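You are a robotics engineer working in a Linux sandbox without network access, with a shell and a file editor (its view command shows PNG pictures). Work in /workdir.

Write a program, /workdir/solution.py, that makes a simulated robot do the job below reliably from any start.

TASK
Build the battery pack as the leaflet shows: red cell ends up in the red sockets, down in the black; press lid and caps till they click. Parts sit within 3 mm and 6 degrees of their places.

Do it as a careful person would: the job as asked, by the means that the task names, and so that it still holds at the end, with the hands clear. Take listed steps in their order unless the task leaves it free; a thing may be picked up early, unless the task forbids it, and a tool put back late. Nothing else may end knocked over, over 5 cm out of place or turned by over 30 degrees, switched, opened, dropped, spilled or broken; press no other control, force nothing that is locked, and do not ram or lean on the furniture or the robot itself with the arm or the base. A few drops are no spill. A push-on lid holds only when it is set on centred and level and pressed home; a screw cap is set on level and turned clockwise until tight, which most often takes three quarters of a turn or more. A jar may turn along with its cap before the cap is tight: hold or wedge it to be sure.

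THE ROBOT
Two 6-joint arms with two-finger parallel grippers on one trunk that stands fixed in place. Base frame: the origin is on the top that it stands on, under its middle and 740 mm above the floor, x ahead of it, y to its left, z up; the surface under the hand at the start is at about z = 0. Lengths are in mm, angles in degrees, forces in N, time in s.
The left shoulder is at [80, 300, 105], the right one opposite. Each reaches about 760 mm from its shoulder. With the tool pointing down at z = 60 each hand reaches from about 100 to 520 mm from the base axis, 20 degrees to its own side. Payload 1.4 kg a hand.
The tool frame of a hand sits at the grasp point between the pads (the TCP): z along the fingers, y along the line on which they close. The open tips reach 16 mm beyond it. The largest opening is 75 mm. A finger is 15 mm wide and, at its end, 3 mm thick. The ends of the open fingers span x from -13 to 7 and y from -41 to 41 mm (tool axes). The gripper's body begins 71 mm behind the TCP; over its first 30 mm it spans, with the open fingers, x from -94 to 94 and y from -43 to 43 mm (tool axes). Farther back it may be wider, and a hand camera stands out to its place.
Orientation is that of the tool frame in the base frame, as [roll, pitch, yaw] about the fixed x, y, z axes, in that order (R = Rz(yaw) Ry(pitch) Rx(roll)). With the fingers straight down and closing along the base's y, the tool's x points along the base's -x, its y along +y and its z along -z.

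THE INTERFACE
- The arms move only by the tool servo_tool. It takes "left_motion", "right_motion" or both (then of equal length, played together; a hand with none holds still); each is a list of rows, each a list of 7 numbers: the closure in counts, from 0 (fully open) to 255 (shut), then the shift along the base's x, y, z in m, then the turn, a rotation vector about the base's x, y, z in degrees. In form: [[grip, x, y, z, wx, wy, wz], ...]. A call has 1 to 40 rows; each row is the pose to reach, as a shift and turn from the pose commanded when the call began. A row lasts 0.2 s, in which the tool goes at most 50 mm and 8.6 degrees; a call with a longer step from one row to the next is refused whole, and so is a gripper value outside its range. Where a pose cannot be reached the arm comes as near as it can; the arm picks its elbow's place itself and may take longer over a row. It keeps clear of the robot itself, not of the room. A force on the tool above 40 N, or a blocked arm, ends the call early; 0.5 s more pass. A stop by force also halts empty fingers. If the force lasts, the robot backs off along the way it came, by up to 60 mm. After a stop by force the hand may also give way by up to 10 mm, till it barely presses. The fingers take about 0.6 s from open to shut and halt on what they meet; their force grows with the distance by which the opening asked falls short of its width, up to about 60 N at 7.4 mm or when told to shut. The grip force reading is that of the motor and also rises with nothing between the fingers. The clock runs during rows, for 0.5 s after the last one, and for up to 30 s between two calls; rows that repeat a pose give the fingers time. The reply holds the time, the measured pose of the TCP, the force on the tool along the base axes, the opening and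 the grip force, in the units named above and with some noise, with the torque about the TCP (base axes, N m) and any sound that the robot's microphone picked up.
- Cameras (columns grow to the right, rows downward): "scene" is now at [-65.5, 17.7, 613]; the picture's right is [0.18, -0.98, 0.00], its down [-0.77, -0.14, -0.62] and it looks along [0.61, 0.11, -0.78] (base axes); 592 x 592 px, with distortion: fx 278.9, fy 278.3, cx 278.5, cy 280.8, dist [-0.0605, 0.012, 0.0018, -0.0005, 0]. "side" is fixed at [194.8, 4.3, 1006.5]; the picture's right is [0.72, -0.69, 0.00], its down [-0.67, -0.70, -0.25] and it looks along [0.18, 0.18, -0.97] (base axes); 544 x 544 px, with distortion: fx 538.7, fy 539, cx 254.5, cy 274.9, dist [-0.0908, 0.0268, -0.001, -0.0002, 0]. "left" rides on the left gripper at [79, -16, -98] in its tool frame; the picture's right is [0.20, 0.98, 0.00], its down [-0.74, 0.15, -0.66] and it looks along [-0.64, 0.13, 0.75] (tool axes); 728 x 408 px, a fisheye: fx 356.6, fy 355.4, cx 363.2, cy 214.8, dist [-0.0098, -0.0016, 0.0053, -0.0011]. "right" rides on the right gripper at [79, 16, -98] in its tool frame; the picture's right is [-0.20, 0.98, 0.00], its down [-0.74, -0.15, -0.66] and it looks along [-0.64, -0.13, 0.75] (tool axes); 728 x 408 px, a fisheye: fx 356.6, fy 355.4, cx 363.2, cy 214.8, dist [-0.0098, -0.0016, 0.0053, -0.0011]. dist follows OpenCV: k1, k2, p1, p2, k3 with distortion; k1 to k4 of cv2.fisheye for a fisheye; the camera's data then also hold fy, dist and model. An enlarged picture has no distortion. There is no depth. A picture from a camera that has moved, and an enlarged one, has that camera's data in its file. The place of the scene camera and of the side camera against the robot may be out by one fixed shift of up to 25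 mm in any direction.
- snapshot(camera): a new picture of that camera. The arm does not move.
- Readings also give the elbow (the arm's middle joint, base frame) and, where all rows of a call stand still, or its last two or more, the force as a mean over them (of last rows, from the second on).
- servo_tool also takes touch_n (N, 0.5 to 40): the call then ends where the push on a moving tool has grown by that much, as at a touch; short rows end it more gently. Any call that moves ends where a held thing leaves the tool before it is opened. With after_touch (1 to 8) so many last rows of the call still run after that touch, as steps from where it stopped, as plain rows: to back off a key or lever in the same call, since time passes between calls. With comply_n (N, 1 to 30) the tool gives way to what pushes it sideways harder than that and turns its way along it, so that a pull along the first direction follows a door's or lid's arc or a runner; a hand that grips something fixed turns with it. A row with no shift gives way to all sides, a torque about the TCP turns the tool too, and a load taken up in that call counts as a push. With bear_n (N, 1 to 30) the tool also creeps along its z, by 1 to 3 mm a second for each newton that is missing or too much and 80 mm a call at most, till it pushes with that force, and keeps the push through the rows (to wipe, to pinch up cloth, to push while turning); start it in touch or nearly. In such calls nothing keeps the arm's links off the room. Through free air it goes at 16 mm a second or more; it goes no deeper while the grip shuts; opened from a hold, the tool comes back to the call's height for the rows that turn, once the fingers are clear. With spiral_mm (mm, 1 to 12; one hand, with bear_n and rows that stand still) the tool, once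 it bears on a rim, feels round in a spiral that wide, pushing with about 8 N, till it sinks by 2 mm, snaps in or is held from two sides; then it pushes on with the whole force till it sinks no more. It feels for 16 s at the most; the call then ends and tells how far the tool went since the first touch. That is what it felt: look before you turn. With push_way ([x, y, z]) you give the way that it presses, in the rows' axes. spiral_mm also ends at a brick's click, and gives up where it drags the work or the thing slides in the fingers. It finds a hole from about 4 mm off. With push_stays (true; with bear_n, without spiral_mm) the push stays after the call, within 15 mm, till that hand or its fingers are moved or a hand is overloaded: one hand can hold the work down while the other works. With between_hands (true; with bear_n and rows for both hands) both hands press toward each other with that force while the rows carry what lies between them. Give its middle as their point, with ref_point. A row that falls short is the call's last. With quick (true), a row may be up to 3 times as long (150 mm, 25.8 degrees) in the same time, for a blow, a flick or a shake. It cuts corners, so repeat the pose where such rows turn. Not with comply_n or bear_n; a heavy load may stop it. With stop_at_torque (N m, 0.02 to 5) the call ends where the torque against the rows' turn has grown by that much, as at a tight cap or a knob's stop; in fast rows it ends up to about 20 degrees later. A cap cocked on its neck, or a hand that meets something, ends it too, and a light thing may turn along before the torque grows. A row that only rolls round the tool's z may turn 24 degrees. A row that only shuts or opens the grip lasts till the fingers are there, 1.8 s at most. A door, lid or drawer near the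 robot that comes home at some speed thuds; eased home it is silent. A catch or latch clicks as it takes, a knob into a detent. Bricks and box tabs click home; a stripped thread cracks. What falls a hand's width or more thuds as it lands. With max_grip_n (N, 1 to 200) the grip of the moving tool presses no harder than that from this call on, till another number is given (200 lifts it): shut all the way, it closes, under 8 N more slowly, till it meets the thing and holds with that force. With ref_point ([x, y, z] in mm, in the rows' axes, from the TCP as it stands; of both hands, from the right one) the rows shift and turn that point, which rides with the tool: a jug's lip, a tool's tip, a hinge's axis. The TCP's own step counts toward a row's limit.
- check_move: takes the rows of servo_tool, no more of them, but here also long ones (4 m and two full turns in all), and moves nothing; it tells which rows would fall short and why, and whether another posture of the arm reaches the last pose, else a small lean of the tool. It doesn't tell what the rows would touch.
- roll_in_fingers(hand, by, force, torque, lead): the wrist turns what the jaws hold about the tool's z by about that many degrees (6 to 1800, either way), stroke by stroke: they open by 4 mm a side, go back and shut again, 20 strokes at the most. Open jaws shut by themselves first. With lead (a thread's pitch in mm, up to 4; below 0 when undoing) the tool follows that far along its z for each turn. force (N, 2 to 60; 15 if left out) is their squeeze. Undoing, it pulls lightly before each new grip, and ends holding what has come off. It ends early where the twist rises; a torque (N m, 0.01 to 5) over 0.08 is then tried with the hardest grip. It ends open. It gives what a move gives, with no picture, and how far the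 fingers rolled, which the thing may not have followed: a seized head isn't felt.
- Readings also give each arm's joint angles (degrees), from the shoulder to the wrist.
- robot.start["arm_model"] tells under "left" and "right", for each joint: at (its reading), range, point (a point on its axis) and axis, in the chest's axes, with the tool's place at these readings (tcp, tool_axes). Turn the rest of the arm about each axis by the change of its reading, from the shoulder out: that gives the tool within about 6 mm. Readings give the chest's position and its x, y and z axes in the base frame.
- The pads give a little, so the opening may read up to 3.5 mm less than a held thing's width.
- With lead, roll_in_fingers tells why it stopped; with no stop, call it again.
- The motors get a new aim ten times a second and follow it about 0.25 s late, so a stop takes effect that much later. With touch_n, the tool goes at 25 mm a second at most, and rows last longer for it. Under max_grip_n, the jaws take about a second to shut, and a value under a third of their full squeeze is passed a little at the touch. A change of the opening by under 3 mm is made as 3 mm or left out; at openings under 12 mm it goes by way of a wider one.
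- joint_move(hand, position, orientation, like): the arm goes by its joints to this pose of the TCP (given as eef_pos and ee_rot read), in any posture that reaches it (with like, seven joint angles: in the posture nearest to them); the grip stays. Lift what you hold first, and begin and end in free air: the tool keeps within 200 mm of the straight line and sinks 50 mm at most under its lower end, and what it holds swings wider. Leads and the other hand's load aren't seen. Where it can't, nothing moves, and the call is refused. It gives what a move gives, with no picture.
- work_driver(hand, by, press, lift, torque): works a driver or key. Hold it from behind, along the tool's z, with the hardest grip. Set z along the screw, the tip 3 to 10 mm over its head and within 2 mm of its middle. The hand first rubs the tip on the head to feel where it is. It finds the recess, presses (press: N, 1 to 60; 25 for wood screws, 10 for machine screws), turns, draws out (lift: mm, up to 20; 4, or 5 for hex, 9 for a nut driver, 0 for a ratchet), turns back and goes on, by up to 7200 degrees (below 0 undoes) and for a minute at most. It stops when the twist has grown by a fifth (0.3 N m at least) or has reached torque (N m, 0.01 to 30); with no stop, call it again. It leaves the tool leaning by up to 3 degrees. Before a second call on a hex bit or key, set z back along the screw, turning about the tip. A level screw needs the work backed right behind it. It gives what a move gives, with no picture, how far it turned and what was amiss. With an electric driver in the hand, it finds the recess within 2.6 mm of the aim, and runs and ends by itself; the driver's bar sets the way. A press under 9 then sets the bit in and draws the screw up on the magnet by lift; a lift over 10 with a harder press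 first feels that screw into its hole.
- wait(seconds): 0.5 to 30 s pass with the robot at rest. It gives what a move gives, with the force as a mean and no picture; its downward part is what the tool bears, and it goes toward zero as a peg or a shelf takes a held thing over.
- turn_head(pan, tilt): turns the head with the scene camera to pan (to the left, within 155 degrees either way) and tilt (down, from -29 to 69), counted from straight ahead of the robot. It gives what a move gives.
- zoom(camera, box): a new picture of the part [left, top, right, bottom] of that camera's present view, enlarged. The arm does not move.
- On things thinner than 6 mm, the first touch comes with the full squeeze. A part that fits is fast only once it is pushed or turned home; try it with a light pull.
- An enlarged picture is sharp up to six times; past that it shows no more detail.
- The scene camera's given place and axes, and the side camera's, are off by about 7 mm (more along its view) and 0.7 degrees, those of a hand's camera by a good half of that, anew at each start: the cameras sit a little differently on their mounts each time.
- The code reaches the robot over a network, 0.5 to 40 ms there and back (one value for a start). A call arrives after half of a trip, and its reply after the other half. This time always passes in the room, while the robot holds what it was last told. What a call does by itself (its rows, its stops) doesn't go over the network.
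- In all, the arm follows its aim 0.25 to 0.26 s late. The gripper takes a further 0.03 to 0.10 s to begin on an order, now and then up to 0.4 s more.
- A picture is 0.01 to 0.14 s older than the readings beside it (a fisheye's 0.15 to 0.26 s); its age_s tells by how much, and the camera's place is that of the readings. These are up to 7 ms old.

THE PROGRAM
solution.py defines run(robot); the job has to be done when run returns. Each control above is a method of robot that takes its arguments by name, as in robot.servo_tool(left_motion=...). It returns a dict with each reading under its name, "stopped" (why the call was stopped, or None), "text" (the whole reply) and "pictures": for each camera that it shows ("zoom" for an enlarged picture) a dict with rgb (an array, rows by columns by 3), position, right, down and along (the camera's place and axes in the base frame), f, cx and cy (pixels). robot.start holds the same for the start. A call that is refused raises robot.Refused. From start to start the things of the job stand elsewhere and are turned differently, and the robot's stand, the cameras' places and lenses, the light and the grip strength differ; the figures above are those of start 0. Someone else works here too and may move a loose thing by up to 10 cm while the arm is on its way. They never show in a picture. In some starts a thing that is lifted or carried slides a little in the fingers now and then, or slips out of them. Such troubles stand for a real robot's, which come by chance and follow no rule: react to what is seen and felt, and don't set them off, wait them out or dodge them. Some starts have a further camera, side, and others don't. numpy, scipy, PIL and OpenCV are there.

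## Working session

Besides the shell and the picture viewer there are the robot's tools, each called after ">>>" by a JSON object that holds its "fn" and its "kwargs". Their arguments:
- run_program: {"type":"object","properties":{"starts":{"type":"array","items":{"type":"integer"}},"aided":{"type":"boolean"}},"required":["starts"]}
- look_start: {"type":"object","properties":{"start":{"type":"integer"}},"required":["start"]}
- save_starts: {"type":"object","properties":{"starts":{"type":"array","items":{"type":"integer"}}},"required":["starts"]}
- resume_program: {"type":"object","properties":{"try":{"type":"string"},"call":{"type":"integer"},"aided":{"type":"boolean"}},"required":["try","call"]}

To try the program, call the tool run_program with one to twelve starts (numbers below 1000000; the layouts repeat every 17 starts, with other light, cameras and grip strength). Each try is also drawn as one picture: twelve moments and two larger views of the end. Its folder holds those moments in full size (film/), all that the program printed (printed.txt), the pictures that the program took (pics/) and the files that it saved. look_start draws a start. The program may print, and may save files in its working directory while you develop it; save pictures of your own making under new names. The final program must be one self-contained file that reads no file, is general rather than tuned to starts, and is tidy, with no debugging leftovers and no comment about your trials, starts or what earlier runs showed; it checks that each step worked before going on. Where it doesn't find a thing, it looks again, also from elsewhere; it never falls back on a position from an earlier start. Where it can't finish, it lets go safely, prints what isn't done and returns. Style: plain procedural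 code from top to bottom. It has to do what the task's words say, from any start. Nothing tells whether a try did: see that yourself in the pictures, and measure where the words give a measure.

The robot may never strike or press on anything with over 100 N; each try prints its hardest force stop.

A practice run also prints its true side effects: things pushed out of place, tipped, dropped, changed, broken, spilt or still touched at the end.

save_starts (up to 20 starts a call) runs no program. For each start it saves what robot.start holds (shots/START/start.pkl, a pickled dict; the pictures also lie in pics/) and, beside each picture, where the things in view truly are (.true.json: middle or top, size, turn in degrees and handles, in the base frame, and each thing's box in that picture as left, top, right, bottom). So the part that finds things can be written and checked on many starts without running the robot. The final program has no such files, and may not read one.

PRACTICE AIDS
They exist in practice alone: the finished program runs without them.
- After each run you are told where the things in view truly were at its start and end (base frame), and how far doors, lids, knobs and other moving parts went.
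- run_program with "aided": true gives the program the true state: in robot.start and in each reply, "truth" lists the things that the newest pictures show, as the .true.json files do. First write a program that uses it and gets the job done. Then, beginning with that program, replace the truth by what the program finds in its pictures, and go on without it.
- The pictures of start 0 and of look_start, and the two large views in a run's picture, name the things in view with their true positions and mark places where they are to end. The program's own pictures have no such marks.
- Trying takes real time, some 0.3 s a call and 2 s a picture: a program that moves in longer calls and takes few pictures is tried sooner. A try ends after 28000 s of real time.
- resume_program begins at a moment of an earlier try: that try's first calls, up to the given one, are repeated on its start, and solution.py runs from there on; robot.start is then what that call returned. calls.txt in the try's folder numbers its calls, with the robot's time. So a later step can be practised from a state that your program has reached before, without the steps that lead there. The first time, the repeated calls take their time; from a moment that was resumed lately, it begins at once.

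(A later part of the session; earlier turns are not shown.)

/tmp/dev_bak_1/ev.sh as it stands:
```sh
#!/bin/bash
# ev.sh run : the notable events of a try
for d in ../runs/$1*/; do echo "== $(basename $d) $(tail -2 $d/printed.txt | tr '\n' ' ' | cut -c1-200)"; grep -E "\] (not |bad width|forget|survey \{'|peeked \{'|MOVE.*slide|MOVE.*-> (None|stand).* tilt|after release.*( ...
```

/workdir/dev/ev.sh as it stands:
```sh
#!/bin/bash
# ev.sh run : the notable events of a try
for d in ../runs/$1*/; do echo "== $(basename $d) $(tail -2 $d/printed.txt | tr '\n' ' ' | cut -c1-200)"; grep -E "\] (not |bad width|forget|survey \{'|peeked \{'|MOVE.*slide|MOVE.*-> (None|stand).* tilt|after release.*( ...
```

>>> {"fn": "run_program", "kwargs": {"starts": [102,107,113,114,115,108,110,109,106,117,112,104], "aided": true}}

```text
start 102: the program ran to its end; ended at 1247 s after 759 calls; force stops 0; side effects: none; picture: runs/026_start102/film.png
truly, at the start (base frame, mm): cell holder middle [369.0, 173.0, 48.0], turned 117.0 degrees; pack cell middle [728.0, 426.0, 33.0], turned -130.0 degrees; pack cell middle [453.0, 355.0, 33.0], turned 53.0 degrees; pack cell middle [428.0, 298.0, 33.0], turned -42.0 degrees; pack cell middle [482.0, 311.0, 33.0], turned 83.0 degrees; pack cell middle [592.0, 271.0, 38.0], turned -131.0 degrees; pack cell middle [538.0, 271.0, 38.0], turned -131.0 degrees; pack cell middle [514.0, 244.0, 38.0], turned -131.0 degrees; pack cell middle [521.0, 190.0, 38.0], turned -131.0 degrees; contact bridge middle [341.0, -115.0, 12.0], turned -4.0 degrees; contact bridge middle [158.0, 232.0, 12.0], turned 112.0 degrees; contact bridge middle [186.0, 118.0, 12.0], turned -44.0 degrees; contact bridge middle [143.0, -64.0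, 12.0], turned 130.0 degrees; balancer board middle [226.0, 307.0, 7.0], turned 99.0 degrees; pack lid middle [371.0, 442.0, 5.0], turned 72.0 degrees; red terminal cap middle [201.0, -35.0, 9.0], turned -48.0 degrees
truly, at the end (base frame, mm): cell holder middle [369.0, 173.0, 48.0], turned 117.0 degrees; pack cell middle [362.0, 226.0, 40.0], turned -138.0 degrees; pack cell middle [393.0, 166.0, 40.0], turned -24.0 degrees; pack cell middle [408.0, 135.0, 40.0], turned -65.0 degrees; pack cell middle [378.0, 196.0, 40.0], turned 16.0 degrees; pack cell middle [330.0, 210.0, 40.0], turned -118.0 degrees; pack cell middle [345.0, 180.0, 40.0], turned 163.0 degrees; pack cell middle [360.0, 149.0, 40.0], turned 135.0 degrees; pack cell middle [376.0, 119.0, 40.0], turned -160.0 degrees; contact bridge middle [362.0, 188.0, 75.0], turned 116.0 degrees; contact bridge middle [346.0, 219.0, 75.0], turned 117.0 degrees; contact bridge middle [376.0, 157.0, 75.0], turned 117.0 degrees; contact bridge middle [392.0, 127.0, 75.0], turned -63.0 degrees; balancer board middle [321.0, 269.0, 35.0], turned -63.0 degrees; pack lid middle [369.0, 173.0, 92.0], turned -63.0 degrees; red terminal cap middle [433.0, 85.0, 36.0], turned 161.0 degrees
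The pack is built.
calls 759 real 1597 clock 1247.3

start 107: the program ran to its end; ended at 1277 s after 787 calls; force stops 0; side effects: none; picture: runs/026_start107/film.png
truly, at the start (base frame, mm): cell holder middle [428.0, 239.0, 48.0], turned 36.0 degrees; pack cell middle [516.0, 444.0, 33.0], turned -62.0 degrees; pack cell middle [425.0, 374.0, 33.0], turned 90.0 degrees; pack cell middle [572.0, 497.0, 33.0], turned 22.0 degrees; pack cell middle [624.0, 321.0, 33.0], turned 173.0 degrees; pack cell middle [652.0, 443.0, 38.0], turned -135.0 degrees; pack cell middle [598.0, 445.0, 38.0], turned -135.0 degrees; pack cell middle [573.0, 420.0, 38.0], turned -135.0 degrees; pack cell middle [576.0, 366.0, 38.0], turned -135.0 degrees; contact bridge middle [135.0, 176.0, 12.0], turned -108.0 degrees; contact bridge middle [299.0, 452.0, 12.0], turned 125.0 degrees; contact bridge middle [269.0, -105.0, 12.0], turned -119.0 degrees; contact bridge middle [227.0, 191.0, 12.0], turned -125.0 degrees; balancer board middle [68.0, 78.0, 7.0], turned -98.0 degrees; pack lid middle [190.0, 340.0, 5.0], turned -47.0 degrees; red terminal cap middle [198.0, -85.0, 9.0], turned 167.0 degrees
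truly, at the end (base frame, mm): cell holder middle [428.0, 239.0, 48.0], turned 36.0 degrees; pack cell middle [453.0, 234.0, 40.0], turned -40.0 degrees; pack cell middle [480.0, 254.0, 40.0], turned -143.0 degrees; pack cell middle [425.0, 214.0, 40.0], turned 29.0 degrees; pack cell middle [397.0, 194.0, 40.0], turned -152.0 degrees; pack cell middle [376.0, 223.0, 40.0], turned 160.0 degrees; pack cell middle [404.0, 243.0, 40.0], turned -124.0 degrees; pack cell middle [431.0, 263.0, 40.0], turned -123.0 degrees; pack cell middle [459.0, 283.0, 40.0], turned -130.0 degrees; contact bridge middle [387.0, 209.0, 75.0], turned -145.0 degrees; contact bridge middle [469.0, 268.0, 75.0], turned 36.0 degrees; contact bridge middle [414.0, 229.0, 75.0], turned -144.0 degrees; contact bridge middle [442.0, 249.0, 75.0], turned -144.0 degrees; balancer board middle [517.0, 302.0, 35.0], turned -144.0 degrees; pack lid middle [428.0, 239.0, 92.0], turned 36.0 degrees; red terminal cap middle [352.0, 161.0, 36.0], turned 114.0 degrees
The pack is built.
calls 787 real 1641 clock 1277.0

start 113: the program ran to its end; ended at 1277 s after 751 calls; force stops 0; side effects: none; picture: runs/026_start113/film.png
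truly, at the start (base frame, mm): cell holder middle [387.0, -267.0, 48.0], turned -46.0 degrees; pack cell middle [192.0, -382.0, 33.0], turned -9.0 degrees; pack cell middle [466.0, -226.0, 33.0], turned 140.0 degrees; pack cell middle [178.0, -204.0, 33.0], turned -1.0 degrees; pack cell middle [264.0, 13.0, 33.0], turned -69.0 degrees; pack cell middle [185.0, 8.0, 38.0], turned -55.0 degrees; pack cell middle [173.0, -45.0, 38.0], turned -55.0 degrees; pack cell middle [194.0, -74.0, 38.0], turned -55.0 degrees; pack cell middle [248.0, -80.0, 38.0], turned -55.0 degrees; contact bridge middle [560.0, -631.0, 12.0], turned -166.0 degrees; contact bridge middle [517.0, -391.0, 12.0], turned 103.0 degrees; contact bridge middle [452.0, -481.0, 12.0], turned -159.0 degrees; contact bridge middle [704.0, -480.0, 12.0], turned -88.0 degrees; balancer board middle [638.0, -376.0, 7.0], turned -65.0 degrees; pack lid middle [261.0, -320.0, 5.0], turned -45.0 degrees; red terminal cap middle [480.0, -164.0, 9.0], turned 36.0 degrees
truly, at the end (base frame, mm): cell holder middle [387.0, -267.0, 48.0], turned -46.0 degrees; pack cell middle [362.0, -267.0, 40.0], turned 18.0 degrees; pack cell middle [385.0, -292.0, 40.0], turned 94.0 degrees; pack cell middle [338.0, -243.0, 40.0], turned -50.0 degrees; pack cell middle [409.0, -316.0, 40.0], turned -160.0 degrees; pack cell middle [411.0, -267.0, 40.0], turned -167.0 degrees; pack cell middle [388.0, -242.0, 40.0], turned 159.0 degrees; pack cell middle [364.0, -218.0, 40.0], turned -154.0 degrees; pack cell middle [435.0, -291.0, 40.0], turned 103.0 degrees; contact bridge middle [374.0, -255.0, 75.0], turned -45.0 degrees; contact bridge middle [398.0, -279.0, 75.0], turned 134.0 degrees; contact bridge middle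 [422.0, -304.0, 75.0], turned -45.0 degrees; contact bridge middle [351.0, -231.0, 75.0], turned -46.0 degrees; balancer board middle [462.0, -345.0, 35.0], turned -46.0 degrees; pack lid middle [387.0, -267.0, 92.0], turned -46.0 degrees; red terminal cap middle [299.0, -203.0, 36.0], turned 44.0 degrees
The pack is built.
calls 751 real 1634 clock 1276.5

start 114: the program ran to its end; ended at 1743 s after 981 calls; force stops 0; side effects: none; picture: runs/026_start114/film.png
truly, at the start (base frame, mm): cell holder middle [380.0, 38.0, 48.0], turned 0.0 degrees; pack cell middle [300.0, -147.0, 33.0], turned -124.0 degrees; pack cell middle [171.0, -49.0, 33.0], turned -156.0 degrees; pack cell middle [382.0, 192.0, 33.0], turned 84.0 degrees; pack cell middle [312.0, -92.0, 33.0], turned -180.0 degrees; pack cell middle [85.0, 98.0, 38.0], turned 23.0 degrees; pack cell middle [134.0, 75.0, 38.0], turned 23.0 degrees; pack cell middle [167.0, 89.0, 38.0], turned 23.0 degrees; pack cell middle [184.0, 140.0, 38.0], turned 23.0 degrees; contact bridge middle [762.0, 102.0, 12.0], turned -45.0 degrees; contact bridge middle [628.0, -45.0, 12.0], turned -161.0 degrees; contact bridge middle [442.0, 153.0, 12.0], turned -48.0 degrees; contact bridge middle [500.0, -177.0, 12.0], turned -64.0 degrees; balancer board middle [689.0, 183.0, 7.0], turned -14.0 degrees; pack lid middle [443.0, -70.0, 5.0], turned -7.0 degrees; red terminal cap middle [625.0, 67.0, 9.0], turned 162.0 degrees
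truly, at the end (base frame, mm): cell holder middle [380.0, 38.0, 48.0], turned 0.0 degrees; pack cell middle [329.0, 20.0, 40.0], turned -63.0 degrees; pack cell middle [431.0, 20.0, 40.0], turned -80.0 degrees; pack cell middle [397.0, 20.0, 40.0], turned 101.0 degrees; pack cell middle [363.0, 20.0, 40.0], turned 163.0 degrees; pack cell middle [397.0, 56.0, 40.0], turned 90.0 degrees; pack cell middle [329.0, 56.0, 40.0], turned 90.0 degrees; pack cell middle [363.0, 56.0, 40.0], turned 14.0 degrees; pack cell middle [431.0, 56.0, 40.0], turned 75.0 degrees; contact bridge middle [329.0, 38.0, 75.0], turned 1.0 degrees; contact bridge middle [363.0, 38.0, 75.0], turned -180.0 degrees; contact bridge middle [431.0, 39.0, 75.0], turned 0.0 degrees; contact bridge middle [397.0, 38.0, 75.0], turned 0.0 degrees; balancer board middle [488.0, 38.0, 35.0], turned 1.0 degrees; pack lid middle [380.0, 38.0, 92.0], turned 0.0 degrees; red terminal cap middle [273.0, 20.0, 36.0], turned 107.0 degrees
The pack is built.
calls 981 real 2178 clock 1743.3

start 115: the program ran to its end; ended at 1364 s after 805 calls; force stops 0; side effects: none; picture: runs/026_start115/film.png
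truly, at the start (base frame, mm): cell holder middle [361.0, -234.0, 48.0], turned -44.0 degrees; pack cell middle [254.0, -111.0, 33.0], turned 8.0 degrees; pack cell middle [267.0, -254.0, 33.0], turned 74.0 degrees; pack cell middle [165.0, -95.0, 33.0], turned 10.0 degrees; pack cell middle [217.0, -56.0, 33.0], turned -3.0 degrees; pack cell middle [250.0, 54.0, 38.0], turned -41.0 degrees; pack cell middle [251.0, 0.0, 38.0], turned -41.0 degrees; pack cell middle [278.0, -23.0, 38.0], turned -41.0 degrees; pack cell middle [331.0, -17.0, 38.0], turned -41.0 degrees; contact bridge middle [530.0, -225.0, 12.0], turned 90.0 degrees; contact bridge middle [437.0, -478.0, 12.0], turned -77.0 degrees; contact bridge middle [710.0, -332.0, 12.0], turned 173.0 degrees; contact bridge middle [635.0, -624.0, 12.0], turned -40.0 degrees; balancer board middle [435.0, -116.0, 7.0], turned 57.0 degrees; pack lid middle [243.0, -365.0, 5.0], turned -76.0 degrees; red terminal cap middle [657.0, -539.0, 9.0], turned 21.0 degrees
truly, at the end (base frame, mm): cell holder middle [361.0, -234.0, 48.0], turned -44.0 degrees; pack cell middle [361.0, -259.0, 40.0], turned -81.0 degrees; pack cell middle [312.0, -211.0, 40.0], turned 13.0 degrees; pack cell middle [337.0, -235.0, 40.0], turned -90.0 degrees; pack cell middle [386.0, -282.0, 40.0], turned -96.0 degrees; pack cell middle [337.0, -185.0, 40.0], turned -124.0 degrees; pack cell middle [387.0, -232.0, 40.0], turned -150.0 degrees; pack cell middle [411.0, -256.0, 40.0], turned 118.0 degrees; pack cell middle [362.0, -209.0, 40.0], turned -126.0 degrees; contact bridge middle [374.0, -245.0, 75.0], turned 136.0 degrees; contact bridge middle [399.0, -269.0, 75.0], turned -44.0 degrees; contact bridge middle [324.0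, -198.0, 75.0], turned 136.0 degrees; contact bridge middle [350.0, -222.0, 75.0], turned -44.0 degrees; balancer board middle [439.0, -309.0, 35.0], turned -44.0 degrees; pack lid middle [361.0, -234.0, 92.0], turned -44.0 degrees; red terminal cap middle [272.0, -173.0, 36.0], turned 64.0 degrees
The pack is built.
calls 805 real 1728 clock 1363.6

start 108: the program ran to its end; ended at 1474 s after 816 calls; force stops 0; side effects: none; picture: runs/026_start108/film.png
truly, at the start (base frame, mm): cell holder middle [356.0, 30.0, 48.0], turned 6.0 degrees; pack cell middle [96.0, -146.0, 33.0], turned -139.0 degrees; pack cell middle [366.0, 129.0, 33.0], turned -123.0 degrees; pack cell middle [128.0, 25.0, 33.0], turned -127.0 degrees; pack cell middle [54.0, -69.0, 33.0], turned 107.0 degrees; pack cell middle [69.0, 145.0, 38.0], turned 4.0 degrees; pack cell middle [107.0, 107.0, 38.0], turned 4.0 degrees; pack cell middle [143.0, 109.0, 38.0], turned 4.0 degrees; pack cell middle [177.0, 151.0, 38.0], turned 4.0 degrees; contact bridge middle [417.0, 197.0, 12.0], turned 61.0 degrees; contact bridge middle [643.0, 114.0, 12.0], turned 176.0 degrees; contact bridge middle [691.0, 184.0, 12.0], turned -91.0 degrees; contact bridge middle [685.0, -45.0, 12.0], turned -36.0 degrees; balancer board middle [370.0, -122.0, 7.0], turned -58.0 degrees; pack lid middle [380.0, -62.0, 5.0], turned 0.0 degrees; red terminal cap middle [625.0, 11.0, 9.0], turned 23.0 degrees
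truly, at the end (base frame, mm): cell holder middle [356.0, 30.0, 48.0], turned 6.0 degrees; pack cell middle [341.0, 10.0, 40.0], turned -161.0 degrees; pack cell middle [307.0, 7.0, 40.0], turned -100.0 degrees; pack cell middle [408.0, 17.0, 40.0], turned 178.0 degrees; pack cell middle [374.0, 13.0, 40.0], turned 38.0 degrees; pack cell middle [303.0, 42.0, 40.0], turned -69.0 degrees; pack cell middle [337.0, 45.0, 40.0], turned -66.0 degrees; pack cell middle [371.0, 49.0, 40.0], turned 18.0 degrees; pack cell middle [405.0, 53.0, 40.0], turned -73.0 degrees; contact bridge middle [407.0, 35.0, 75.0], turned 6.0 degrees; contact bridge middle [372.0, 31.0, 75.0], turned -174.0 degrees; contact bridge middle [305.0, 25.0, 75.0], turned -174.0 degrees; contact bridge middle [339.0, 28.0, 75.0], turned 7.0 degrees; balancer board middle [464.0, 41.0, 35.0], turned 6.0 degrees; pack lid middle [356.0, 30.0, 92.0], turned 6.0 degrees; red terminal cap middle [251.0, 0.0, 36.0], turned 81.0 degrees
The pack is built.
calls 816 real 1861 clock 1474.1

start 110: the program ran to its end; ended at 1529 s after 880 calls; force stops 0; side effects: none; picture: runs/026_start110/film.png
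truly, at the start (base frame, mm): cell holder middle [377.0, 221.0, 48.0], turned -142.0 degrees; pack cell middle [562.0, 189.0, 33.0], turned 59.0 degrees; pack cell middle [654.0, 480.0, 33.0], turned -162.0 degrees; pack cell middle [569.0, 507.0, 33.0], turned -79.0 degrees; pack cell middle [481.0, 204.0, 33.0], turned 81.0 degrees; pack cell middle [587.0, 404.0, 38.0], turned -132.0 degrees; pack cell middle [533.0, 403.0, 38.0], turned -132.0 degrees; pack cell middle [509.0, 377.0, 38.0], turned -132.0 degrees; pack cell middle [515.0, 323.0, 38.0], turned -132.0 degrees; contact bridge middle [244.0, 111.0, 12.0], turned -154.0 degrees; contact bridge middle [2.0, -113.0, 12.0], turned -155.0 degrees; contact bridge middle [352.0, -223.0, 12.0], turned -79.0 degrees; contact bridge middle [270.0, -100.0, 12.0], turned 43.0 degrees; balancer board middle [410.0, 66.0, 7.0], turned -164.0 degrees; pack lid middle [205.0, 305.0, 5.0], turned 49.0 degrees; red terminal cap middle [477.0, 136.0, 9.0], turned -162.0 degrees
truly, at the end (base frame, mm): cell holder middle [377.0, 221.0, 48.0], turned -142.0 degrees; pack cell middle [379.0, 246.0, 40.0], turned 104.0 degrees; pack cell middle [326.0, 204.0, 40.0], turned 136.0 degrees; pack cell middle [353.0, 225.0, 40.0], turned -67.0 degrees; pack cell middle [406.0, 267.0, 40.0], turned 123.0 degrees; pack cell middle [349.0, 176.0, 40.0], turned -113.0 degrees; pack cell middle [375.0, 196.0, 40.0], turned -122.0 degrees; pack cell middle [402.0, 218.0, 40.0], turned -154.0 degrees; pack cell middle [429.0, 238.0, 40.0], turned -85.0 degrees; contact bridge middle [418.0, 253.0, 75.0], turned -142.0 degrees; contact bridge middle [364.0, 211.0, 75.0], turned 38.0 degrees; contact bridge middle [337.0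, 190.0, 75.0], turned 38.0 degrees; contact bridge middle [391.0, 232.0, 75.0], turned 38.0 degrees; balancer board middle [292.0, 154.0, 35.0], turned 38.0 degrees; pack lid middle [377.0, 221.0, 92.0], turned 38.0 degrees; red terminal cap middle [451.0, 301.0, 36.0], turned 23.0 degrees
The board slipped in the left hand.
The pack is built.
calls 880 real 1887 clock 1529.3

start 109: the program ran to its end; ended at 1322 s after 795 calls; force stops 0; side effects: none; picture: runs/026_start109/film.png
truly, at the start (base frame, mm): cell holder middle [450.0, 174.0, 48.0], turned -79.0 degrees; pack cell middle [492.0, 468.0, 33.0], turned 141.0 degrees; pack cell middle [729.0, 259.0, 33.0], turned 74.0 degrees; pack cell middle [569.0, 539.0, 33.0], turned 0.0 degrees; pack cell middle [671.0, 250.0, 33.0], turned -40.0 degrees; pack cell middle [615.0, 359.0, 38.0], turned -157.0 degrees; pack cell middle [566.0, 381.0, 38.0], turned -157.0 degrees; pack cell middle [533.0, 367.0, 38.0], turned -157.0 degrees; pack cell middle [516.0, 316.0, 38.0], turned -157.0 degrees; contact bridge middle [170.0, 175.0, 12.0], turned -113.0 degrees; contact bridge middle [305.0, -85.0, 12.0], turned 147.0 degrees; contact bridge middle [215.0, 55.0, 12.0], turned 90.0 degrees; contact bridge middle [250.0, 295.0, 12.0], turned -41.0 degrees; balancer board middle [283.0, 234.0, 7.0], turned -66.0 degrees; pack lid middle [339.0, 385.0, 5.0], turned 101.0 degrees; red terminal cap middle [94.0, 16.0, 9.0], turned 79.0 degrees
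truly, at the end (base frame, mm): cell holder middle [450.0, 174.0, 48.0], turned -79.0 degrees; pack cell middle [442.0, 120.0, 40.0], turned 61.0 degrees; pack cell middle [422.0, 220.0, 40.0], turned 89.0 degrees; pack cell middle [436.0, 154.0, 40.0], turned -79.0 degrees; pack cell middle [429.0, 187.0, 40.0], turned -76.0 degrees; pack cell middle [458.0, 227.0, 40.0], turned -136.0 degrees; pack cell middle [464.0, 194.0, 40.0], turned 131.0 degrees; pack cell middle [471.0, 161.0, 40.0], turned 136.0 degrees; pack cell middle [477.0, 127.0, 40.0], turned 129.0 degrees; contact bridge middle [440.0, 223.0, 75.0], turned -79.0 degrees; contact bridge middle [447.0, 191.0, 75.0], turned -79.0 degrees; contact bridge middle [459.0, 124.0, 75.0], turned 101.0 degrees; contact bridge middle [453.0, 157.0, 75.0], turned -78.0 degrees; balancer board middle [470.0, 68.0, 35.0], turned 101.0 degrees; pack lid middle [450.0, 174.0, 92.0], turned -79.0 degrees; red terminal cap middle [411.0, 275.0, 36.0], turned 43.0 degrees
The board slipped in the left hand.
The pack is built.
calls 795 real 1694 clock 1321.6

start 106: the program ran to its end; ended at 1704 s after 1052 calls; force stops 10, the hardest at 45 N; side effects: none; picture: runs/026_start106/film.png
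truly, at the start (base frame, mm): cell holder middle [410.0, 221.0, 48.0], turned 89.0 degrees; pack cell middle [512.0, 356.0, 33.0], turned 83.0 degrees; pack cell middle [197.0, 575.0, 33.0], turned 67.0 degrees; pack cell middle [403.0, 593.0, 33.0], turned 1.0 degrees; pack cell middle [294.0, 533.0, 33.0], turned 109.0 degrees; pack cell middle [367.0, 514.0, 38.0], turned -84.0 degrees; pack cell middle [331.0, 474.0, 38.0], turned -84.0 degrees; pack cell middle [335.0, 438.0, 38.0], turned -84.0 degrees; pack cell middle [379.0, 406.0, 38.0], turned -84.0 degrees; contact bridge middle [240.0, -143.0, 12.0], turned -155.0 degrees; contact bridge middle [309.0, 141.0, 12.0], turned -42.0 degrees; contact bridge middle [524.0, 127.0, 12.0], turned 151.0 degrees; contact bridge middle [212.0, 32.0, 12.0], turned -37.0 degrees; balancer board middle [227.0, 138.0, 9.0], turned 70.0 degrees; pack lid middle [197.0, 255.0, 5.0], turned -70.0 degrees; red terminal cap middle [518.0, 37.0, 9.0], turned 116.0 degrees
truly, at the end (base frame, mm): cell holder middle [441.0, 240.0, 48.0], turned 90.0 degrees; pack cell middle [459.0, 291.0, 40.0], turned 36.0 degrees; pack cell middle [460.0, 189.0, 40.0], turned 52.0 degrees; pack cell middle [459.0, 257.0, 40.0], turned -45.0 degrees; pack cell middle [459.0, 223.0, 40.0], turned 61.0 degrees; pack cell middle [423.0, 290.0, 40.0], turned 151.0 degrees; pack cell middle [424.0, 189.0, 40.0], turned -134.0 degrees; pack cell middle [423.0, 223.0, 40.0], turned -55.0 degrees; pack cell middle [423.0, 257.0, 40.0], turned -41.0 degrees; contact bridge middle [441.0, 257.0, 75.0], turned -90.0 degrees; contact bridge middle [442.0, 223.0, 75.0], turned -89.0 degrees; contact bridge middle [441.0, 291.0, 75.0], turned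 91.0 degrees; contact bridge middle [441.0, 189.0, 75.0], turned 90.0 degrees; balancer board middle [440.0, 347.0, 35.0], turned 90.0 degrees; pack lid middle [442.0, 240.0, 93.0], turned 90.0 degrees; red terminal cap middle [518.0, 37.0, 9.0], turned 116.0 degrees
Not done: lid at (0, 0); red cap at (-107, -18); black cap at (-107, 18).
calls 1052 real 2318 clock 1704.0

start 117: the program ran to its end; ended at 1327 s after 775 calls; force stops 0; side effects: none; picture: runs/026_start117/film.png
truly, at the start (base frame, mm): cell holder middle [279.0, 345.0, 48.0], turned 146.0 degrees; pack cell middle [417.0, 384.0, 33.0], turned 179.0 degrees; pack cell middle [495.0, 500.0, 33.0], turned -35.0 degrees; pack cell middle [452.0, 283.0, 33.0], turned 150.0 degrees; pack cell middle [247.0, 194.0, 33.0], turned -176.0 degrees; pack cell middle [626.0, 431.0, 38.0], turned -141.0 degrees; pack cell middle [573.0, 440.0, 38.0], turned -141.0 degrees; pack cell middle [545.0, 417.0, 38.0], turned -141.0 degrees; pack cell middle [542.0, 363.0, 38.0], turned -141.0 degrees; contact bridge middle [155.0, 235.0, 12.0], turned 10.0 degrees; contact bridge middle [168.0, -52.0, 12.0], turned 108.0 degrees; contact bridge middle [351.0, 95.0, 12.0], turned 20.0 degrees; contact bridge middle [131.0, 31.0, 12.0], turned -95.0 degrees; balancer board middle [418.0, 161.0, 7.0], turned 38.0 degrees; pack lid middle [354.0, 559.0, 5.0], turned -147.0 degrees; red terminal cap middle [360.0, 203.0, 9.0], turned -118.0 degrees
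truly, at the end (base frame, mm): cell holder middle [279.0, 345.0, 48.0], turned 146.0 degrees; pack cell middle [303.0, 350.0, 40.0], turned -140.0 degrees; pack cell middle [247.0, 389.0, 40.0], turned -70.0 degrees; pack cell middle [275.0, 369.0, 40.0], turned -158.0 degrees; pack cell middle [332.0, 331.0, 40.0], turned -49.0 degrees; pack cell middle [227.0, 359.0, 40.0], turned -94.0 degrees; pack cell middle [255.0, 340.0, 40.0], turned 176.0 degrees; pack cell middle [283.0, 321.0, 40.0], turned 167.0 degrees; pack cell middle [311.0, 302.0, 40.0], turned -164.0 degrees; contact bridge middle [237.0, 374.0, 75.0], turned -35.0 degrees; contact bridge middle [265.0, 355.0, 75.0], turned -35.0 degrees; contact bridge middle [321.0, 316.0, 75.0], turned 145.0 degrees; contact bridge middle [293.0, 335.0, 75.0], turned -35.0 degrees; balancer board middle [189.0, 407.0, 35.0], turned -34.0 degrees; pack lid middle [279.0, 345.0, 92.0], turned 145.0 degrees; red terminal cap middle [378.0, 299.0, 36.0], turned -5.0 degrees
The pack is built.
calls 775 real 1707 clock 1327.0

start 112: the program ran to its end; ended at 1312 s after 750 calls; force stops 0; side effects: none; picture: runs/026_start112/film.png
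truly, at the start (base frame, mm): cell holder middle [409.0, 51.0, 48.0], turned 135.0 degrees; pack cell middle [262.0, 285.0, 33.0], turned -26.0 degrees; pack cell middle [252.0, 360.0, 33.0], turned -7.0 degrees; pack cell middle [313.0, 409.0, 33.0], turned 113.0 degrees; pack cell middle [486.0, 242.0, 33.0], turned 57.0 degrees; pack cell middle [398.0, 324.0, 38.0], turned -90.0 degrees; pack cell middle [358.0, 288.0, 38.0], turned -90.0 degrees; pack cell middle [358.0, 252.0, 38.0], turned -90.0 degrees; pack cell middle [398.0, 216.0, 38.0], turned -90.0 degrees; contact bridge middle [374.0, -331.0, 12.0], turned 131.0 degrees; contact bridge middle [225.0, -150.0, 12.0], turned -172.0 degrees; contact bridge middle [400.0, -438.0, 12.0], turned 141.0 degrees; contact bridge middle [335.0, -118.0, 12.0], turned 127.0 degrees; balancer board middle [345.0, -235.0, 7.0], turned -26.0 degrees; pack lid middle [154.0, 41.0, 5.0], turned -109.0 degrees; red terminal cap middle [255.0, 44.0, 9.0], turned 91.0 degrees
truly, at the end (base frame, mm): cell holder middle [409.0, 51.0, 48.0], turned 135.0 degrees; pack cell middle [410.0, 76.0, 40.0], turned -71.0 degrees; pack cell middle [386.0, 100.0, 40.0], turned -75.0 degrees; pack cell middle [434.0, 52.0, 40.0], turned 30.0 degrees; pack cell middle [458.0, 28.0, 40.0], turned 12.0 degrees; pack cell middle [408.0, 27.0, 40.0], turned -132.0 degrees; pack cell middle [360.0, 75.0, 40.0], turned -128.0 degrees; pack cell middle [384.0, 50.0, 40.0], turned -66.0 degrees; pack cell middle [433.0, 2.0, 40.0], turned -102.0 degrees; contact bridge middle [445.0, 15.0, 75.0], turned 135.0 degrees; contact bridge middle [421.0, 40.0, 75.0], turned 135.0 degrees; contact bridge middle [397.0, 63.0, 75.0], turned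 135.0 degrees; contact bridge middle [373.0, 88.0, 75.0], turned 135.0 degrees; balancer board middle [334.0, 127.0, 35.0], turned -45.0 degrees; pack lid middle [409.0, 51.0, 92.0], turned -45.0 degrees; red terminal cap middle [497.0, -12.0, 36.0], turned -180.0 degrees
The pack is built.
calls 750 real 1576 clock 1311.8

start 104: the program ran to its end; ended at 1456 s after 865 calls; force stops 0; side effects: none; picture: runs/026_start104/film.png
truly, at the start (base frame, mm): cell holder middle [357.0, 261.0, 48.0], turned 41.0 degrees; pack cell middle [687.0, 512.0, 33.0], turned -96.0 degrees; pack cell middle [511.0, 342.0, 33.0], turned -5.0 degrees; pack cell middle [421.0, 450.0, 33.0], turned 39.0 degrees; pack cell middle [341.0, 445.0, 33.0], turned 5.0 degrees; pack cell middle [763.0, 368.0, 38.0], turned -137.0 degrees; pack cell middle [709.0, 372.0, 38.0], turned -137.0 degrees; pack cell middle [683.0, 348.0, 38.0], turned -137.0 degrees; pack cell middle [684.0, 294.0, 38.0], turned -137.0 degrees; contact bridge middle [614.0, 212.0, 12.0], turned -65.0 degrees; contact bridge middle [383.0, 162.0, 12.0], turned -38.0 degrees; contact bridge middle [316.0, -134.0, 12.0], turned 95.0 degrees; contact bridge middle [208.0, 102.0, 12.0], turned 22.0 degrees; balancer board middle [494.0, 165.0, 7.0], turned -52.0 degrees; pack lid middle [231.0, 336.0, 5.0], turned 32.0 degrees; red terminal cap middle [249.0, -61.0, 9.0], turned 76.0 degrees
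truly, at the end (base frame, mm): cell holder middle [357.0, 261.0, 48.0], turned 41.0 degrees; pack cell middle [356.0, 236.0, 40.0], turned -154.0 degrees; pack cell middle [382.0, 258.0, 40.0], turned 36.0 degrees; pack cell middle [408.0, 280.0, 40.0], turned 18.0 degrees; pack cell middle [307.0, 241.0, 40.0], turned -86.0 degrees; pack cell middle [330.0, 214.0, 40.0], turned -125.0 degrees; pack cell middle [333.0, 263.0, 40.0], turned 159.0 degrees; pack cell middle [358.0, 285.0, 40.0], turned -98.0 degrees; pack cell middle [385.0, 308.0, 40.0], turned -154.0 degrees; contact bridge middle [319.0, 228.0, 75.0], turned -140.0 degrees; contact bridge middle [370.0, 272.0, 75.0], turned -139.0 degrees; contact bridge middle [345.0, 250.0, 75.0], turned -139.0 degrees; contact bridge middle [396.0, 294.0, 75.0], turned 39.0 degrees; balancer board middle [439.0, 331.0, 35.0], turned 41.0 degrees; pack lid middle [357.0, 261.0, 92.0], turned 41.0 degrees; red terminal cap middle [288.0, 178.0, 36.0], turned 130.0 degrees
The pack is built.
calls 865 real 1835 clock 1456.2
```

```bash
cd /workdir/dev; ./ev.sh 026 140 | uniq -f1 -c | cut -c4- | grep -v "pressing\|-> None\|-> stand"
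```

```text
   1 == 026_start102 The pack is built. calls 759 real 1597 clock 1247.3 
   1 [17] forget cell 4 [592 267 32]
   1 [17] forget cell 5 [520 185 32]
   1 [353] forget bridge 4 [139 -65 0]
   1 [353] NSW bridge 4 True False inf 0
   1 == 026_start104 The pack is built. calls 865 real 1835 clock 1456.2 
   1 == 026_start106 Not done: lid at (0, 0); red cap at (-107, -18); black cap at (-107, 18). calls 1052 real 2318 clock 1704.0 
   1 [27] survey {'cell': 1}
   1 [50] forget cell 5 [388 528 32]
   1 == 026_start107 The pack is built. calls 787 real 1641 clock 1277.0 
   1 == 026_start108 The pack is built. calls 816 real 1861 clock 1474.1 
   1 [37] forget black_cap [48 214 9]
   1 [54] forget cell [207 156 37]
   1 [54] NSW cell True False inf 0
   1 [458] MOVE right bridge 4 None [698 -52 0] slide [-138 -80. 0.] tilt 52
   1 [485] forget bridge 4 [698 -51 0]
   1 [555] after release board None 0
   1 [648] MOVE right red_cap None [638 5 8] slide [-138 -80. 0.] tilt 45
   1 [666] forget red_cap [639 5 8]
   3 [785] after release black_cap None 0
   1 == 026_start109 The pack is built. calls 795 real 1694 clock 1321.6 
   1 [502] not ready high board
   1 [504] forget board [259 248 51]
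   1 == 026_start110 The pack is built. calls 880 real 1887 clock 1529.3 
   1 [494] not ready high board
   1 [496] forget board [260 112 119]
   1 [511] survey {'board': 1}
   1 [552] MOVE left board None [328 105 11] slide [30. -51 0.] tilt 10
   1 [570] forget board [329 104 10]
   2 [852] after release black_cap None 0
   1 == 026_start112 The pack is built. calls 750 real 1576 clock 1311.8 
   1 == 026_start113 The pack is built. calls 751 real 1634 clock 1276.5 
   2 [33] forget black_cap [-110 20 9]
   1 [309] forget bridge 2 [509 -393 0]
   1 [309] NSW bridge 2 True False inf 0
   2 [726] after release black_cap None 0
   1 == 026_start114 The pack is built. calls 981 real 2178 clock 1743.3 
   1 [415] MOVE left bridge 3 None [778 103 -0] slide [-63 -63 0.] tilt 66
   1 [441] forget bridge 3 [777 103 0]
   1 [445] MOVE left bridge 3 None [718 50 0] slide [-80. -138 0.] tilt 52
   1 [474] forget bridge 3 [718 50 0]
   1 [591] NSW board True True 2 2
   1 [686] MOVE left red_cap None [644 69 8] slide [23 86 0.] tilt 38
   1 [703] forget red_cap [643 69 8]
   1 [704] MOVE left red_cap None [667 155 9] slide [-0. -35. 0.] tilt 45
   1 [717] forget red_cap [668 157 8]
   1 [721] MOVE left red_cap None [667 122 8] slide [0. 35. 0.] tilt 45
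   1 [737] forget red_cap [667 121 8]
   1 [738] MOVE left red_cap None [667 153 8] slide [-62 -108 0.] tilt 45
   1 [753] forget red_cap [667 153 8]
   1 [754] MOVE right red_cap None [605 43 9] slide [-62 -108 0.] tilt 45
   1 [770] forget red_cap [605 43 8]
   1 [882] MOVE left black_cap None [619 211 8] slide [-160. 0. 0.] tilt 30
   1 [899] forget black_cap [619 211 8]
   1 == 026_start115 The pack is built. calls 805 real 1728 clock 1363.6 
   1 [597] MOVE right red_cap None [656 -549 8] slide [-138 80. 0.] tilt 45
   1 [615] forget red_cap [657. -549 8]
   1 == 026_start117 The pack is built. calls 775 real 1707 clock 1327.0 
   1 [15] forget lid [347 570 0]
   1 [385] forget bridge [167 -51 -0]
   1 [385] NSW bridge True False inf 0
   1 [534] MOVE left lid None [350 562 10] slide [-9 -33 0.] tilt 10
   1 [548] forget lid [350 562 10]
```

```bash
cd /workdir/dev; ls; wc -l p*.py; ls ../runs | tail -30
```

```text
__pycache__
build.py
cal17.pkl
crop.py
data
dl.py
ed.py
ev.sh
gs.py
p0_base.py
p1_kin.py
p2_shapes.py
p3_fit.py
p4_belief.py
p5_look.py
p6_find.py
p7_room.py
p8_plan.py
p9_move.py
pA_watch.py
pB_job.py
replay.py
res.sh
show.py
sim.py
t1.py
t10.py
t11.py
t12.py
t13.py
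t14.py
t15.py
t16.py
t17.py
t18.py
t19.py
t2.py
t20.py
t21.py
t22.py
t23.py
t24.py
t25.py
t26.py
t27.py
t28.py
t29.py
t3.py
t30.py
t31.py
t4.py
t5.py
t6.py
t7.py
t8.py
t9.py
tr.sh
x0.py
x1.py
   119 p0_base.py
    72 p1_kin.py
   175 p2_shapes.py
   229 p3_fit.py
   176 p4_belief.py
    68 p5_look.py
   273 p6_find.py
   189 p7_room.py
   325 p8_plan.py
   162 p9_move.py
   327 pA_watch.py
   400 pB_job.py
  2515 total
024_start52
024_start53
024_start54
024_start55
024_start56
024_start58
025_start69
025_start70
025_start71
025_start72
025_start74
025_start75
025_start76
025_start77
025_start78
025_start82
025_start83
025_start84
026_start102
026_start104
026_start106
026_start107
026_start108
026_start109
026_start110
026_start112
026_start113
026_start114
026_start115
026_start117
```

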